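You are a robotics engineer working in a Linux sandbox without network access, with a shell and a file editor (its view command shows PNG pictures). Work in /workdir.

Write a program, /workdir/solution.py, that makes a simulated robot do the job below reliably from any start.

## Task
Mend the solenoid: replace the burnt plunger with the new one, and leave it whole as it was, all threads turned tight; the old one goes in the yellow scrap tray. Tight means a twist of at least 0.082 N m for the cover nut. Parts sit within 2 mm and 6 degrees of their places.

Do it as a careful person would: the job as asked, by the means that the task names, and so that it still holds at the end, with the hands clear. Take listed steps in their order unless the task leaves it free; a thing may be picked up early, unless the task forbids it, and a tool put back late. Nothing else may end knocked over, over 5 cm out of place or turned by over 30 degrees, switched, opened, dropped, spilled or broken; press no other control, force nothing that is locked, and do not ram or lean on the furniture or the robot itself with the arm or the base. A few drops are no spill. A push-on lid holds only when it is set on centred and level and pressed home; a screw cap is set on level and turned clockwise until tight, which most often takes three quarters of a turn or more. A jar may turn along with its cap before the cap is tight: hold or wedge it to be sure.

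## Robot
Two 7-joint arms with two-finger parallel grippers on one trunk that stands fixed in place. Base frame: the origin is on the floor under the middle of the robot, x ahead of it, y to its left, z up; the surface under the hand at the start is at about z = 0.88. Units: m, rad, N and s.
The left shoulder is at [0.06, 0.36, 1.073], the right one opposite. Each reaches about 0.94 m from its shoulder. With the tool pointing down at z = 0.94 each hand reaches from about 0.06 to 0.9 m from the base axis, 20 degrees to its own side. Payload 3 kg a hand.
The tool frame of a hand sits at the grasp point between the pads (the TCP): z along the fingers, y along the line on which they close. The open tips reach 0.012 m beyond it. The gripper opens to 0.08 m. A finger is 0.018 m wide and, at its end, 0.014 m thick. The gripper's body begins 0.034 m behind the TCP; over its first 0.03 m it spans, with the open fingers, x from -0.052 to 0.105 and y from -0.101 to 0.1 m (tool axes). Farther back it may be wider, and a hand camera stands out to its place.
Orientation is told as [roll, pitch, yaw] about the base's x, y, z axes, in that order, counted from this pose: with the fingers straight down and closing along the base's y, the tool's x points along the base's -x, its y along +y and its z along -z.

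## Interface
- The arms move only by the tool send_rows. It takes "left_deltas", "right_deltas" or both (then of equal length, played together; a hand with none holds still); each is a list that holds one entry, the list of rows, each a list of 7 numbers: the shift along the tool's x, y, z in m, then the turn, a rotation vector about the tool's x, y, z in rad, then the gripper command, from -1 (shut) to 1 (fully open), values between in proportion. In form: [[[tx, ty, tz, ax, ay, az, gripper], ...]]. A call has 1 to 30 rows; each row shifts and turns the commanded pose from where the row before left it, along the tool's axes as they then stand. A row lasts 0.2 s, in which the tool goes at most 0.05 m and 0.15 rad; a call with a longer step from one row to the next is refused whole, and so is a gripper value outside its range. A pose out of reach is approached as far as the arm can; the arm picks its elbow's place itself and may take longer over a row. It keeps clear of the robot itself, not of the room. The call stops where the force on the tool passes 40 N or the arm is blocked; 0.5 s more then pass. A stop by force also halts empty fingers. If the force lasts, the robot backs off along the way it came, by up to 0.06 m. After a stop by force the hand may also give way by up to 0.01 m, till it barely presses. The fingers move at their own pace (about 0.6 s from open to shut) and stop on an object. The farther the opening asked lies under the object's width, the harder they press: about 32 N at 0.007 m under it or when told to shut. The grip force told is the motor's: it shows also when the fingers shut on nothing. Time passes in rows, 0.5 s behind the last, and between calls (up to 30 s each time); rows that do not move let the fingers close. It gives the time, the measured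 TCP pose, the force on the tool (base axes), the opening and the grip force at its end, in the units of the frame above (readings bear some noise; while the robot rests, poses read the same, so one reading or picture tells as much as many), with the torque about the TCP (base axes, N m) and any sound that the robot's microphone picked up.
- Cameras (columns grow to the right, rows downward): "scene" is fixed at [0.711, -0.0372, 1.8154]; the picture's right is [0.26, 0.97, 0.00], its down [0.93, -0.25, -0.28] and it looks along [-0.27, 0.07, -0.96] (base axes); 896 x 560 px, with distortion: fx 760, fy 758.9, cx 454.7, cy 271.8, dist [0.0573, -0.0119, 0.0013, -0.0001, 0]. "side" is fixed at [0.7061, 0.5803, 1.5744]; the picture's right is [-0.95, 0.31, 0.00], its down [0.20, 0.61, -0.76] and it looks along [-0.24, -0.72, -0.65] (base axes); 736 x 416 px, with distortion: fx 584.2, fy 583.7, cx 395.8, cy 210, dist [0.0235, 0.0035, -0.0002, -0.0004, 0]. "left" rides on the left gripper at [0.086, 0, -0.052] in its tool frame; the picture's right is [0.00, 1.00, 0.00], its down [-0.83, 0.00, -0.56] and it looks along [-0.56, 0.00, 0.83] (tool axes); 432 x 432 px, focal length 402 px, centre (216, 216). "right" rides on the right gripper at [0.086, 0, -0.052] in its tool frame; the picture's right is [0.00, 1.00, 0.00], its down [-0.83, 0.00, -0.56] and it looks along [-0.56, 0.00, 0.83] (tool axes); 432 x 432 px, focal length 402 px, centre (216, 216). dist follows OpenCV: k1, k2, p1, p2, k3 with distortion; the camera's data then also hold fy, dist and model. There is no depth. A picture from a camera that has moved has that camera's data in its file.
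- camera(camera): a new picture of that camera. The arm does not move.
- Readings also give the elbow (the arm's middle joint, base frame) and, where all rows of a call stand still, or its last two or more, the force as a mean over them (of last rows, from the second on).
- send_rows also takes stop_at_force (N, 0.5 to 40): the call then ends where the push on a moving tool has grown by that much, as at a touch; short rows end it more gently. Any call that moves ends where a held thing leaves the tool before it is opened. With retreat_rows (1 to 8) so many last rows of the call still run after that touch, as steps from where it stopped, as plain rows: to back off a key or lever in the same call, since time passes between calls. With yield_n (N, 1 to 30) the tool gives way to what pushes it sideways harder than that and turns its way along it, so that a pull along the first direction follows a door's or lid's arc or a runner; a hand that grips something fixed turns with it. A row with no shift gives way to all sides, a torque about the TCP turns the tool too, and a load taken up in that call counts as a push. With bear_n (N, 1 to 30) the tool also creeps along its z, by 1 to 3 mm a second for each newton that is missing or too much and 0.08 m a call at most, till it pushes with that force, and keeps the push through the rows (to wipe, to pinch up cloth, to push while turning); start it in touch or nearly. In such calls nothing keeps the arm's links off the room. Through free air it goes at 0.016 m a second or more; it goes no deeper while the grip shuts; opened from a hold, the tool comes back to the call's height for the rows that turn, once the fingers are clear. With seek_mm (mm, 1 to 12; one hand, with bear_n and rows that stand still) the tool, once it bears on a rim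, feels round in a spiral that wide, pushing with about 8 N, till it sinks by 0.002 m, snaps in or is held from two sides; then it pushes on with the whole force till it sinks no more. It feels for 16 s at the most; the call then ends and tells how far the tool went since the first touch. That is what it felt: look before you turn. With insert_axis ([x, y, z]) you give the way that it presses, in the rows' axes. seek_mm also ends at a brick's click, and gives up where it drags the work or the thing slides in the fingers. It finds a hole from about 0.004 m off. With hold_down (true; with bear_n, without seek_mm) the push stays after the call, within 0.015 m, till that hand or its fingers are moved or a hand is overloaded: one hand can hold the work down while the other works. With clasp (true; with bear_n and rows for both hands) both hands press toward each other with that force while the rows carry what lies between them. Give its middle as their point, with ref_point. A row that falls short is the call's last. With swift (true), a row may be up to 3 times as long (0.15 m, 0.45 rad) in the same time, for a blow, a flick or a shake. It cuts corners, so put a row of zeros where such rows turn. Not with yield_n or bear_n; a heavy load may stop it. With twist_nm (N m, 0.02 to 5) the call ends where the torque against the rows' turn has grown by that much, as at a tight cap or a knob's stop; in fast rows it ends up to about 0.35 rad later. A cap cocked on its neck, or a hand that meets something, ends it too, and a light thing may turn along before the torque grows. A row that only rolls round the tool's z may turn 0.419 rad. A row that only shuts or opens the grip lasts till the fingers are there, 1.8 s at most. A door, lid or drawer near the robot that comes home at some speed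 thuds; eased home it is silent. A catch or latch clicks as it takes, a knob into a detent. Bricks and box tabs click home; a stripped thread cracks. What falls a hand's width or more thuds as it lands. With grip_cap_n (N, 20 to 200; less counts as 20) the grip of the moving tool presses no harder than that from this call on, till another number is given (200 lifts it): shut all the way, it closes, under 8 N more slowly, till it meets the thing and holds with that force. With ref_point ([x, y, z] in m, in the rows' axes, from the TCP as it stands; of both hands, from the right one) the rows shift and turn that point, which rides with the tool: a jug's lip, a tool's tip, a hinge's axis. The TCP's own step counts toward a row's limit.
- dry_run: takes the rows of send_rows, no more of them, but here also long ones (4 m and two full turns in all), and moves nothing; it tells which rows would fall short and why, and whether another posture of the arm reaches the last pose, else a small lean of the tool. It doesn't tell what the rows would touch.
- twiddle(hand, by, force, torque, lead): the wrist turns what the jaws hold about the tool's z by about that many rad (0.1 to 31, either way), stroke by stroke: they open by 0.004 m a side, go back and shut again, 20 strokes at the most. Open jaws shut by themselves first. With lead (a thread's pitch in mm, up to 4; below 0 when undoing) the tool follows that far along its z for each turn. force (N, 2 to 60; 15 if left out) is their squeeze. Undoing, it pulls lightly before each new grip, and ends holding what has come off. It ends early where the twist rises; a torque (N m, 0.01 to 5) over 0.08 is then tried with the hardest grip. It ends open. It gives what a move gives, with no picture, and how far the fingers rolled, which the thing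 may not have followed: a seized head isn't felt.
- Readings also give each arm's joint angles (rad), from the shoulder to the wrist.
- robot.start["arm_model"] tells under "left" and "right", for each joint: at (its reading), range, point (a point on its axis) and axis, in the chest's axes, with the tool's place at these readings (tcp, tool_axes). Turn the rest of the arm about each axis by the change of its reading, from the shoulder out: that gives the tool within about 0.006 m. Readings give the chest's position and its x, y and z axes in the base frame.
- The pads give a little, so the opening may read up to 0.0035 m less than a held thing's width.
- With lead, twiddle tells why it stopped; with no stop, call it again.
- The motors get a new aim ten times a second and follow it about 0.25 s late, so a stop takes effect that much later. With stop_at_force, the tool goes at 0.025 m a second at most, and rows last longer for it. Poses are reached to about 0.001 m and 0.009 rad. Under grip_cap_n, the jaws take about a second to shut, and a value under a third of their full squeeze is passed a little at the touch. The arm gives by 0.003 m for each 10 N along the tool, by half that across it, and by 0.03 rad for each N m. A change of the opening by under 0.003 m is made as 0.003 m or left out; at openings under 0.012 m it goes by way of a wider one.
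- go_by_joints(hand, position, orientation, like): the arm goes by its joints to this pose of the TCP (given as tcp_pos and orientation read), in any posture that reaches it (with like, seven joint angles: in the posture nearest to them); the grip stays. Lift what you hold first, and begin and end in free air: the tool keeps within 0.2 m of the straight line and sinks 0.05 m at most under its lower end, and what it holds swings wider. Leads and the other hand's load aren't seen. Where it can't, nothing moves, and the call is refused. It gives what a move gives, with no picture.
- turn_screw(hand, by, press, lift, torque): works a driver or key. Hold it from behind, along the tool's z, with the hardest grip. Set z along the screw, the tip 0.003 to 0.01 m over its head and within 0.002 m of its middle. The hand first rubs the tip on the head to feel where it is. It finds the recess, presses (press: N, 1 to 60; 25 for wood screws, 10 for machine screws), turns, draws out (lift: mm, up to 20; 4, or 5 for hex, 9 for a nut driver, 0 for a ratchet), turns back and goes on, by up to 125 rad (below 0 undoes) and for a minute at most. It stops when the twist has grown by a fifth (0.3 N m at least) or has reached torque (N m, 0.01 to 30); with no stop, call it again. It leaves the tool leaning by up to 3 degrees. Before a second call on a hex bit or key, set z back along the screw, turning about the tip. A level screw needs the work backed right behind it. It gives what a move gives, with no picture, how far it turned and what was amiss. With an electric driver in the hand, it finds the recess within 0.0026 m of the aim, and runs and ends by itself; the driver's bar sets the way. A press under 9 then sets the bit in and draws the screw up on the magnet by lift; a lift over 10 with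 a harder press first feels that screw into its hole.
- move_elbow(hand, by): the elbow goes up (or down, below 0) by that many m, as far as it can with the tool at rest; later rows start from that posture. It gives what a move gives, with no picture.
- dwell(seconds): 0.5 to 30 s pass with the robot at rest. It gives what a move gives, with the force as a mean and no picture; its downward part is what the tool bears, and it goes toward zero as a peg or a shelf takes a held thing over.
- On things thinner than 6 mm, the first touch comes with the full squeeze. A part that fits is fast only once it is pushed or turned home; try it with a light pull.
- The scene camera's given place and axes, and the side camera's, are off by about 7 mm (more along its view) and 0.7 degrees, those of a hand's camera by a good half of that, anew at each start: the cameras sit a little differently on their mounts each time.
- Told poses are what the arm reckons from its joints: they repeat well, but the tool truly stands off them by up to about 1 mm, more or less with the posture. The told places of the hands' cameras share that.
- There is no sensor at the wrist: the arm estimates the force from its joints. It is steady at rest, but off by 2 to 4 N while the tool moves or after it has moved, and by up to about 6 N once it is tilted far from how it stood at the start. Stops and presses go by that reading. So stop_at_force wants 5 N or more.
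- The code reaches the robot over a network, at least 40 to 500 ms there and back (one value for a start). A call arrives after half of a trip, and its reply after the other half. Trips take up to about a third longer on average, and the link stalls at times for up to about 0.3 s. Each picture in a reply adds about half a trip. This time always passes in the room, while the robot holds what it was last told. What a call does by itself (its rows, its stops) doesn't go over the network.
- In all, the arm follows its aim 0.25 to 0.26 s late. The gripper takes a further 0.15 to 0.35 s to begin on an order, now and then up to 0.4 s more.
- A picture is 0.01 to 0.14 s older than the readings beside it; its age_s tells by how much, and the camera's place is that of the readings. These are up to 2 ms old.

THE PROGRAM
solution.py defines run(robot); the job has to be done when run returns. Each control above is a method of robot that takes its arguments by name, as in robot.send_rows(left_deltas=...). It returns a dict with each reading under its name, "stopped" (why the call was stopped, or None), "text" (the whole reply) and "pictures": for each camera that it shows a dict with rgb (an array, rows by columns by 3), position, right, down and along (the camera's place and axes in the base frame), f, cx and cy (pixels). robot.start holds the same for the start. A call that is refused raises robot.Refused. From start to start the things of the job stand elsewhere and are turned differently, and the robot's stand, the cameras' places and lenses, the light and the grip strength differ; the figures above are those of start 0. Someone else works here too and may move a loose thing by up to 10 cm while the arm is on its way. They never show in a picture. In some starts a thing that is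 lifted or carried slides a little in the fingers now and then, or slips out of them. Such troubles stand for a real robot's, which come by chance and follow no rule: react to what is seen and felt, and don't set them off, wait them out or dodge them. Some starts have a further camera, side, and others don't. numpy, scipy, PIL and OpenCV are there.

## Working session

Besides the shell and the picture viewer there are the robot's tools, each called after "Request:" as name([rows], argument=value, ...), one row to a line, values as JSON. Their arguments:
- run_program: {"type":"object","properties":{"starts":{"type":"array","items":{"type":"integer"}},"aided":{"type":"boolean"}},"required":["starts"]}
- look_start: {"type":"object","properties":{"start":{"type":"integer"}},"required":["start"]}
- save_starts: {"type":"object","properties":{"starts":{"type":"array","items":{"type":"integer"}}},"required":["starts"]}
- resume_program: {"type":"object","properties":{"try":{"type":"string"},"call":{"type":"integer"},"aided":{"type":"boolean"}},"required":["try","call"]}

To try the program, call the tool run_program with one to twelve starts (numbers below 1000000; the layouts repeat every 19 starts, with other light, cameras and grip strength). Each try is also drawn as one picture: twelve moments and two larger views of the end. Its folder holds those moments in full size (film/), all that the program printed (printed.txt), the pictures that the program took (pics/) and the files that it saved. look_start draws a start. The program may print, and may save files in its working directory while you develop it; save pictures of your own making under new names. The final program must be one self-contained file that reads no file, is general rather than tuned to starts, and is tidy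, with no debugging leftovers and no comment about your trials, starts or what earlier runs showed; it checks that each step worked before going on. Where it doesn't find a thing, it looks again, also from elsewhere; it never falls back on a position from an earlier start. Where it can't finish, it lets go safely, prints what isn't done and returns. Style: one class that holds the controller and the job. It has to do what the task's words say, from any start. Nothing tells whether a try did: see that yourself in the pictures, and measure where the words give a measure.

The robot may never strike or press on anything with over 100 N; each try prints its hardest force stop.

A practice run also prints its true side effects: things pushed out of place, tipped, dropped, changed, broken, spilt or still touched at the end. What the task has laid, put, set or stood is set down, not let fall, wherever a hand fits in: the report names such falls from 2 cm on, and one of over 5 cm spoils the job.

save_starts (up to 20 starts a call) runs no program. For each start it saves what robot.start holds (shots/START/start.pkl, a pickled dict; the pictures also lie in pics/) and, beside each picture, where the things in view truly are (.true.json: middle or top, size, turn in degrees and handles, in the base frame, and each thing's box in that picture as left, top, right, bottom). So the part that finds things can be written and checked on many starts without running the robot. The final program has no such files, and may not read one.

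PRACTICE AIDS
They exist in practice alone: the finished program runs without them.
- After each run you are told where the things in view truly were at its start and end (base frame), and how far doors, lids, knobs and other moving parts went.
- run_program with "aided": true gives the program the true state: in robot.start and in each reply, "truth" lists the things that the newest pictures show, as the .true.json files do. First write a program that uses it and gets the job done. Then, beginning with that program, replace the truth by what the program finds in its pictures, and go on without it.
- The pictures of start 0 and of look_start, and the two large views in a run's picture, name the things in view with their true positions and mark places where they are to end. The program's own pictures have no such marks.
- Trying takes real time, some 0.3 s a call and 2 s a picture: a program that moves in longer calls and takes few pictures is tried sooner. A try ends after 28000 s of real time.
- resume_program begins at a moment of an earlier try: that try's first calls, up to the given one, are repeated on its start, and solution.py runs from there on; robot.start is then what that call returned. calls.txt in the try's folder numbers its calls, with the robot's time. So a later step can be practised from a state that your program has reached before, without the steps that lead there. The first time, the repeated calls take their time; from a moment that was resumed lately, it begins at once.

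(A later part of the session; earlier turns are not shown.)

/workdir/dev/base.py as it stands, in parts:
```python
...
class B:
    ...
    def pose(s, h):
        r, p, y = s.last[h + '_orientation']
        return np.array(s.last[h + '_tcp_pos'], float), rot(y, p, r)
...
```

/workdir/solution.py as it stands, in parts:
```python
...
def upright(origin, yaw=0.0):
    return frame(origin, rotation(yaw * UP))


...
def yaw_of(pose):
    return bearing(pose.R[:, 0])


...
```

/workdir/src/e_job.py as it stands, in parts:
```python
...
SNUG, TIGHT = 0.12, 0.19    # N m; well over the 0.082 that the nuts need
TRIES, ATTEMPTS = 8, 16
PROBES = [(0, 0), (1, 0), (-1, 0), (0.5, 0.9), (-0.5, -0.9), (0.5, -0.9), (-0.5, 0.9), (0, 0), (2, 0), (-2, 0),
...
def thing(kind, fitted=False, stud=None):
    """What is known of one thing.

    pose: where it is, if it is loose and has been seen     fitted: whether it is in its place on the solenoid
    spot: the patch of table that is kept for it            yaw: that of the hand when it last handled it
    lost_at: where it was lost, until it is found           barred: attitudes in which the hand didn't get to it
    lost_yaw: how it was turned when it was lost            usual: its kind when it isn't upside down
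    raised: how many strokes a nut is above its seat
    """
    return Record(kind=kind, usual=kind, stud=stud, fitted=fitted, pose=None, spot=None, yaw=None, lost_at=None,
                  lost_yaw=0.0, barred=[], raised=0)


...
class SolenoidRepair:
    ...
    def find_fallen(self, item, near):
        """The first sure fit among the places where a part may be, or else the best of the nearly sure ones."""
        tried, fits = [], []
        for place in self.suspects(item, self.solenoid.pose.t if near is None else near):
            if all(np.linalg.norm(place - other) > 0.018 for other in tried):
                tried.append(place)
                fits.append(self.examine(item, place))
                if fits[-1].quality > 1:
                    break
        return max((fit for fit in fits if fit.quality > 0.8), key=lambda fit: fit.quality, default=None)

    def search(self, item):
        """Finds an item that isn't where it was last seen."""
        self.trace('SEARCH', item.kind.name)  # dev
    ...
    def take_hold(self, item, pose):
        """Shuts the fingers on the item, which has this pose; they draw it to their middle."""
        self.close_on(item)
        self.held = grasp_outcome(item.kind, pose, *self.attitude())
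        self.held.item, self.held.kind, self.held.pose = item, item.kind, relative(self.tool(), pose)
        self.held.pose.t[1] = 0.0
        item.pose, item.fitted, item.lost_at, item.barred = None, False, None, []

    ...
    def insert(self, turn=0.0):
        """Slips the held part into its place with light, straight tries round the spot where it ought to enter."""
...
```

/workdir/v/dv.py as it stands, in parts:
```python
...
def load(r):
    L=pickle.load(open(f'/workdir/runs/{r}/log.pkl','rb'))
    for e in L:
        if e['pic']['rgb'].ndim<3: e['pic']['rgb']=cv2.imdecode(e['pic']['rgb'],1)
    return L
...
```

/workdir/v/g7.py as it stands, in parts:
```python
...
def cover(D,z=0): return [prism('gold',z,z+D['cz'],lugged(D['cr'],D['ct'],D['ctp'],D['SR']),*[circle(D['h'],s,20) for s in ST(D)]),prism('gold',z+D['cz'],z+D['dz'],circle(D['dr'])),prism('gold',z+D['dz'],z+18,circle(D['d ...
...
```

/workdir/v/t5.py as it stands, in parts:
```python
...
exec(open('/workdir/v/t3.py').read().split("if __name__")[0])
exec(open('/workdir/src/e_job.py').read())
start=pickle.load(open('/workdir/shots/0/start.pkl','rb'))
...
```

```bash
cd /workdir; cp solution.py my/solution_042.py; grep -n twiddle runs/042_start205/calls.txt | tail -4; n=$(grep twiddle runs/042_start205/calls.txt | tail -1 | cut -d' ' -f1); sed -n "$((n)),$((n+50))p" runs/042_start205/calls.txt | tr '\n' ';'; ls runs/042_start205/pics/*.png | wc -l; ls runs/042_start205/pics/ | grep png | sort -n | awk -F_ '$1>470 && $1<700' | tr '\n' ' '
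```

```text
589:589 1511.7 s twiddle
593:593 1530.1 s twiddle
595:595 1544.0 s twiddle
597:597 1556.9 s twiddle
597 1556.9 s twiddle;598 1558.6 s send_rows;599 1560.2 s send_rows;600 1562.7 s send_rows;601 1567.0 s send_rows;602 1568.4 s send_rows;603 1570.9 s send_rows;604 1573.3 s send_rows;605 1573.7 s camera;606 1576.9 s send_rows;607 1577.3 s camera;608 1580.6 s send_rows;609 1581.0 s camera;610 1585.6 s send_rows;611 1586.0 s camera;612 1589.3 s send_rows;613 1590.6 s send_rows;614 1591.1 s camera;615 1592.7 s send_rows;616 1595.8 s send_rows;617 1597.2 s send_rows;618 1597.7 s camera;619 1599.2 s send_rows;620 1602.1 s send_rows;621 1603.5 s send_rows;622 1604.0 s camera;623 1607.1 s send_rows;624 1610.3 s send_rows;625 1610.8 s camera;626 1612.8 s send_rows;627 1613.2 s camera;628 1615.6 s send_rows;629 1616.0 s camera;630 1618.6 s send_rows;631 1619.1 s camera;632 1622.1 s send_rows;633 1622.5 s camera;634 1626.0 s send_rows;635 1626.4 s camera;636 1628.3 s send_rows;637 1628.8 s camera;638 1630.7 s send_rows;639 1631.2 s camera;640 1633.8 s send_rows;641 1634.2 s camera;642 1636.8 s send_rows;643 1637.2 s camera;644 1639.8 s send_rows;645 1640.2 s camera;646 1642.8 s send_rows;647 1643.2 s camera;738
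472_left.png 480_left.png 483_left.png 485_left.png 489_left.png 493_left.png 496_left.png 503_left.png 506_left.png 509_left.png 513_left.png 517_left.png 520_left.png 527_left.png 530_left.png 532_left.png 536_left.png 540_left.png 544_left.png 553_left.png 563_left.png 567_left.png 571_left.png 575_left.png 580_left.png 584_left.png 596_left.png 598_left.png 602_left.png 606_left.png 609_left.png 618_left.png 628_left.png 632_left.png 636_left.png 640_left.png 645_left.png 649_left.png 664_left.png 666_left.png 669_left.png 671_left.png 674_left.png 678_left.png 682_left.png 685_left.png 687_left.png 689_left.png 691_left.png 693_left.png 695_left.png 697_left.png 699_left.png 
```

View /workdir/runs/042_start205/film.png

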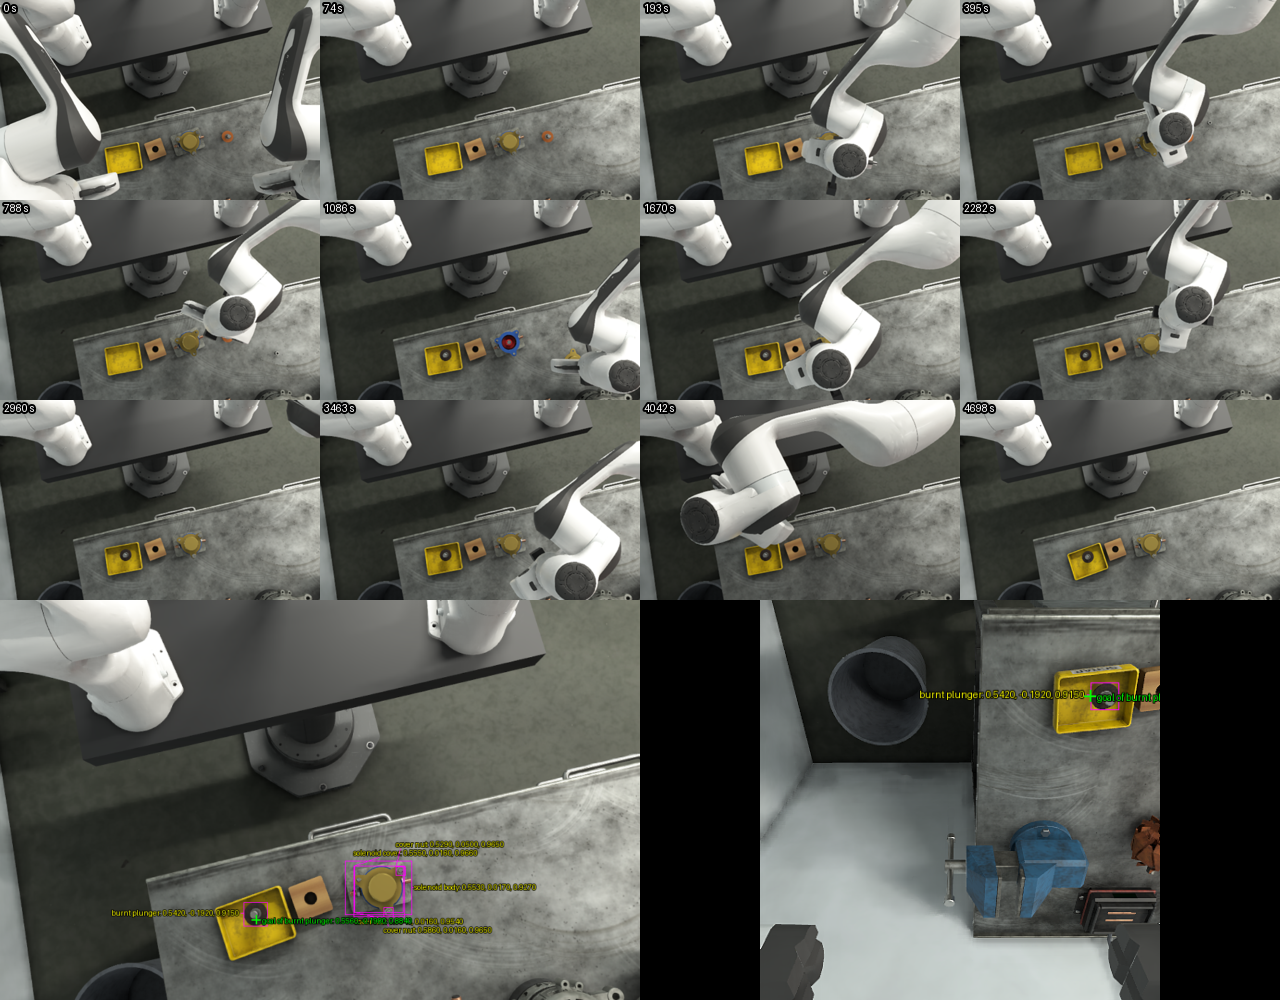

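```bash
cd /workdir; python - <<'E'
import json,glob,os,numpy as np
fs=sorted(glob.glob('runs/042_start205/pics/*_left.json'),key=lambda f:int(os.path.basename(f).split('_')[0]))
d=json.load(open(fs[5])); print(d.keys())
out=[]
for f in fs:
    i=int(os.path.basename(f).split('_')[0])
    if 100<i<440:
        d=json.load(open(f)); p=np.array(d['position']); a=np.array(d['along']); g=p+a*(0.885-p[2])/a[2]
        out.append(f"{i}:({g[0]:.2f},{g[1]:.2f})z{p[2]:.2f}")
print(' '.join(out))
E
```

```text
dict_keys(['position', 'right', 'down', 'along', 'f', 'cx', 'cy', 'age_s'])
104:(0.57,0.02)z1.03 108:(0.57,0.02)z1.03 125:(0.52,0.25)z1.00 128:(0.55,0.00)z1.09 131:(0.54,0.02)z1.06 140:(0.52,0.03)z1.03 145:(0.52,0.03)z1.03 150:(0.52,0.03)z1.03 155:(0.52,0.03)z1.03 160:(0.52,0.03)z1.03 163:(0.52,0.03)z1.03 179:(0.64,0.30)z1.00 182:(0.50,-0.07)z1.09 185:(0.52,-0.05)z1.06 193:(0.52,-0.03)z1.03 198:(0.52,-0.03)z1.03 203:(0.52,-0.03)z1.03 207:(0.52,-0.03)z1.03 212:(0.52,-0.03)z1.03 215:(0.52,-0.03)z1.03 230:(0.56,0.33)z1.06 234:(0.56,0.32)z1.06 238:(0.56,0.32)z1.06 242:(0.63,0.26)z1.24 245:(0.44,0.14)z1.06 249:(0.44,0.14)z1.06 253:(0.44,0.14)z1.06 256:(0.64,0.39)z1.24 258:(0.71,0.32)z1.24 260:(0.60,0.13)z1.25 264:(0.54,0.23)z1.06 268:(0.53,0.23)z1.06 272:(0.53,0.23)z1.06 276:(0.44,0.11)z1.06 280:(0.44,0.11)z1.06 285:(0.44,0.10)z1.06 288:(0.69,0.18)z1.24 290:(0.66,0.26)z1.11 293:(0.65,0.29)z1.06 296:(0.67,0.31)z1.11 298:(0.71,0.47)z1.24 300:(0.62,0.52)z1.25 302:(0.63,0.04)z1.25 305:(0.66,0.61)z1.24 307:(0.53,0.02)z1.24 309:(0.54,-0.08)z1.25 311:(0.42,-0.09)z1.11 314:(0.43,-0.06)z1.06 317:(0.47,-0.06)z1.11 319:(0.42,-0.23)z1.11 321:(0.46,-0.23)z1.11 323:(0.47,-0.21)z1.11 326:(0.44,-0.08)z1.25 328:(0.42,-0.28)z1.11 330:(0.45,-0.29)z1.11 332:(0.46,-0.26)z1.11 334:(0.43,-0.18)z1.25 336:(0.53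,-0.03)z1.15 338:(0.58,-0.02)z1.14 340:(0.59,0.03)z1.14 343:(0.53,0.07)z1.06 348:(0.52,0.07)z1.06 351:(0.55,0.08)z1.11 354:(0.58,0.06)z1.06 358:(0.58,0.06)z1.06 362:(0.57,0.06)z1.06 366:(0.49,0.04)z1.06 370:(0.49,0.04)z1.06 374:(0.52,0.05)z1.11 377:(0.57,0.03)z1.11 379:(0.57,0.01)z1.11 382:(0.60,0.02)z1.06 385:(0.47,0.01)z1.11 388:(0.49,-0.01)z1.06 391:(0.52,-0.00)z1.11 395:(0.58,-0.03)z1.06 399:(0.58,-0.03)z1.06 402:(0.60,-0.02)z1.11 404:(0.58,-0.03)z1.09 407:(0.56,-0.01)z1.06 419:(0.65,0.22)z1.00 422:(0.57,-0.03)z1.09 425:(0.56,-0.01)z1.06 436:(0.59,0.26)z1.01 439:(0.58,-0.03)z1.09
```

```bash
cd /workdir; python - <<'E'
import cv2,numpy as np
ids=[179,212,215,230,234,238,242,245,256,258,260,264,290,293,296,395,399,402]
ims=[]
for i in ids:
    im=cv2.resize(cv2.imread(f'runs/042_start205/pics/{i:03d}_left.png'),(260,260),interpolation=cv2.INTER_AREA)
    cv2.putText(im,str(i),(4,16),0,0.55,(255,255,255),2); ims.append(im)
cv2.imwrite('my/nut205.png',np.vstack([np.hstack(ims[r*6:r*6+6]) for r in range(3)]))
E
sed -n 172,205p runs/042_start205/calls.txt | tr '\n' ';'; ls runs/042_start205/film
```

```text
172 552.1 s camera;173 553.5 s send_rows;174 559.6 s send_rows;175 560.1 s camera;176 561.5 s send_rows;177 563.0 s send_rows;178 564.2 s send_rows;179 565.3 s send_rows;180 567.1 s send_rows;181 568.6 s send_rows;182 570.1 s send_rows;183 571.7 s send_rows;184 576.8 s send_rows;185 578.3 s send_rows;186 579.4 s send_rows;187 582.6 s send_rows;188 584.0 s send_rows;189 584.4 s camera;190 586.0 s send_rows;191 588.9 s send_rows;192 590.3 s send_rows;193 590.7 s camera;194 592.3 s send_rows;195 595.3 s send_rows;196 596.6 s send_rows;197 597.1 s camera;198 600.1 s send_rows;199 603.1 s send_rows;200 603.5 s camera;201 607.3 s send_rows;202 608.7 s send_rows;203 609.1 s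 camera;204 610.8 s send_rows;205 613.9 s send_rows;00_0s.png
01_74s.png
02_193s.png
03_395s.png
04_788s.png
05_1086s.png
06_1670s.png
07_2282s.png
08_2960s.png
09_3463s.png
10_4042s.png
11_4698s.png
```

View /workdir/my/nut205.png

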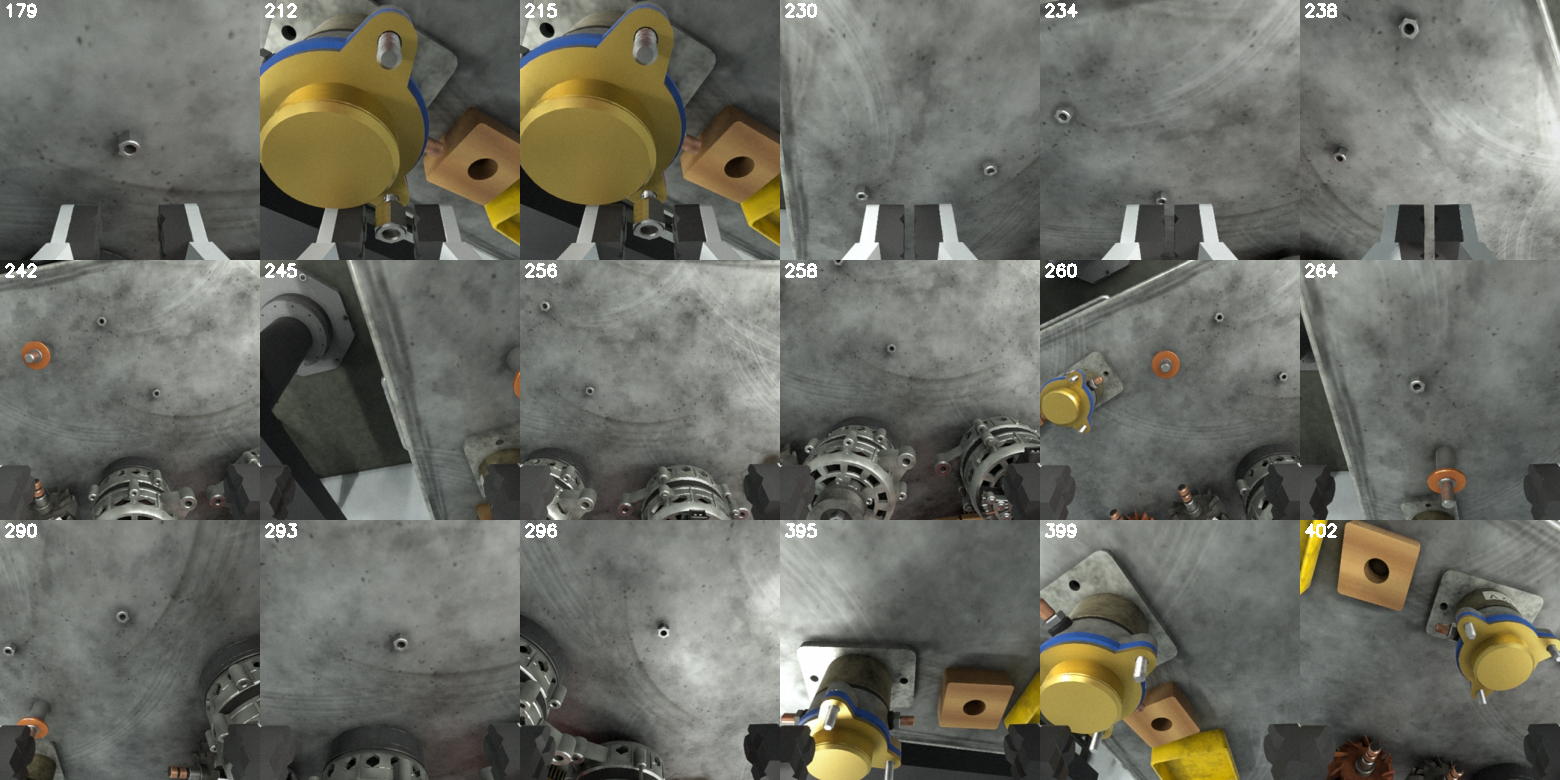

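```bash
cd /workdir; python - <<'E'
def sub(f, a, b):
    s=open(f).read(); assert s.count(a)==1,(f,a,s.count(a)); open(f,'w').write(s.replace(a,b))
J='src/e_job.py'
sub(J,'''        """The first sure fit among the places where a part may be, or else the best of the nearly sure ones."""''',
 '''        """The first sure fit among the places where a part may be. A nearly sure one will do, but only a few times."""''')
sub(J,'''                if fits[-1].quality > 1:
                    break
        return max((fit for fit in fits if fit.quality > 0.8), key=lambda fit: fit.quality, default=None)
''','''                if fits[-1].quality > 1:
                    return fits[-1]
        item.guesses += 1
        best = max(fits, key=lambda fit: fit.quality)
        return best if best.quality > 0.8 and item.guesses <= GUESSES else None
''')
sub(J,'''    raised: how many strokes a nut is above its seat
''','''    raised: how many strokes a nut is above its seat        guesses: searches for it that ended in doubt
''')
sub(J,'''lost_yaw=0.0, barred=[], raised=0)''','''lost_yaw=0.0, barred=[], raised=0, guesses=0)''')
sub(J,'''item.pose, item.fitted, item.lost_at, item.barred = None, False, None, []''','''item.pose, item.fitted, item.lost_at, item.barred, item.guesses = None, False, None, [], 0''')
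sub(J,'''TRIES, ATTEMPTS = 8, 16''','''GUESSES, TRIES, ATTEMPTS = 4, 8, 16''')
E
python build.py final; diff my/solution_042.py solution.py; awk 'length>120' solution.py | wc -l; cp solution.py my/solution_043.py
python - <<'E'
import sys; sys.path.insert(0,'/workdir')
import numpy as np, solution as S
class J(S.SolenoidRepair):
    def __init__(s,q): s.q=q; s.solenoid=S.thing(S.CLOSED); s.solenoid.pose=S.upright([.5,0,.88]); s.cover=S.thing(S.COVER)
    def suspects(s,item,near): return iter([np.array([.5,.1*i,.88]) for i in range(len(s.q))])
    def examine(s,item,p): f=S.upright(p,0.3); f.quality=s.q[round(p[1]*10)]; return f
for q in ([.5,.9,.85],[.9,1.2,.95],[.3,.4]):
    j=J(q); n=S.thing(S.NUT); out=[]
    for k in range(6):
        try: j.search(n); out.append(round(float(n.pose.t[1]),2))
        except S.Failure as e: out.append(str(e)); break
    print(q,out)
j=J([1.3]); j.cover.pose=S.upright([.5,0,.88],2.2); j.search(j.cover); print(S.yaw_of(j.cover.pose))
E
```

```text
1752 lines
805c805
< TRIES, ATTEMPTS = 8, 16
---
> GUESSES, TRIES, ATTEMPTS = 4, 8, 16
869c869
<     raised: how many strokes a nut is above its seat
---
>     raised: how many strokes a nut is above its seat        guesses: searches for it that ended in doubt
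872c872
<                   lost_yaw=0.0, barred=[], raised=0)
---
>                   lost_yaw=0.0, barred=[], raised=0, guesses=0)
1171c1171
<         """The first sure fit among the places where a part may be, or else the best of the nearly sure ones."""
---
>         """The first sure fit among the places where a part may be. A nearly sure one will do, but only a few times."""
1178,1179c1178,1181
<                     break
<         return max((fit for fit in fits if fit.quality > 0.8), key=lambda fit: fit.quality, default=None)
---
>                     return fits[-1]
>         item.guesses += 1
>         best = max(fits, key=lambda fit: fit.quality)
>         return best if best.quality > 0.8 and item.guesses <= GUESSES else None
1322c1324
<         item.pose, item.fitted, item.lost_at, item.barred = None, False, None, []
---
>         item.pose, item.fitted, item.lost_at, item.barred, item.guesses = None, False, None, [], 0
0
[0.5, 0.9, 0.85] [0.1, 0.1, 0.1, 0.1, 'the cover nut is nowhere to be seen']
[0.9, 1.2, 0.95] [0.1, 0.1, 0.1, 0.1, 0.1, 0.1]
[0.3, 0.4] ['the cover nut is nowhere to be seen']
2.394395102393195
```

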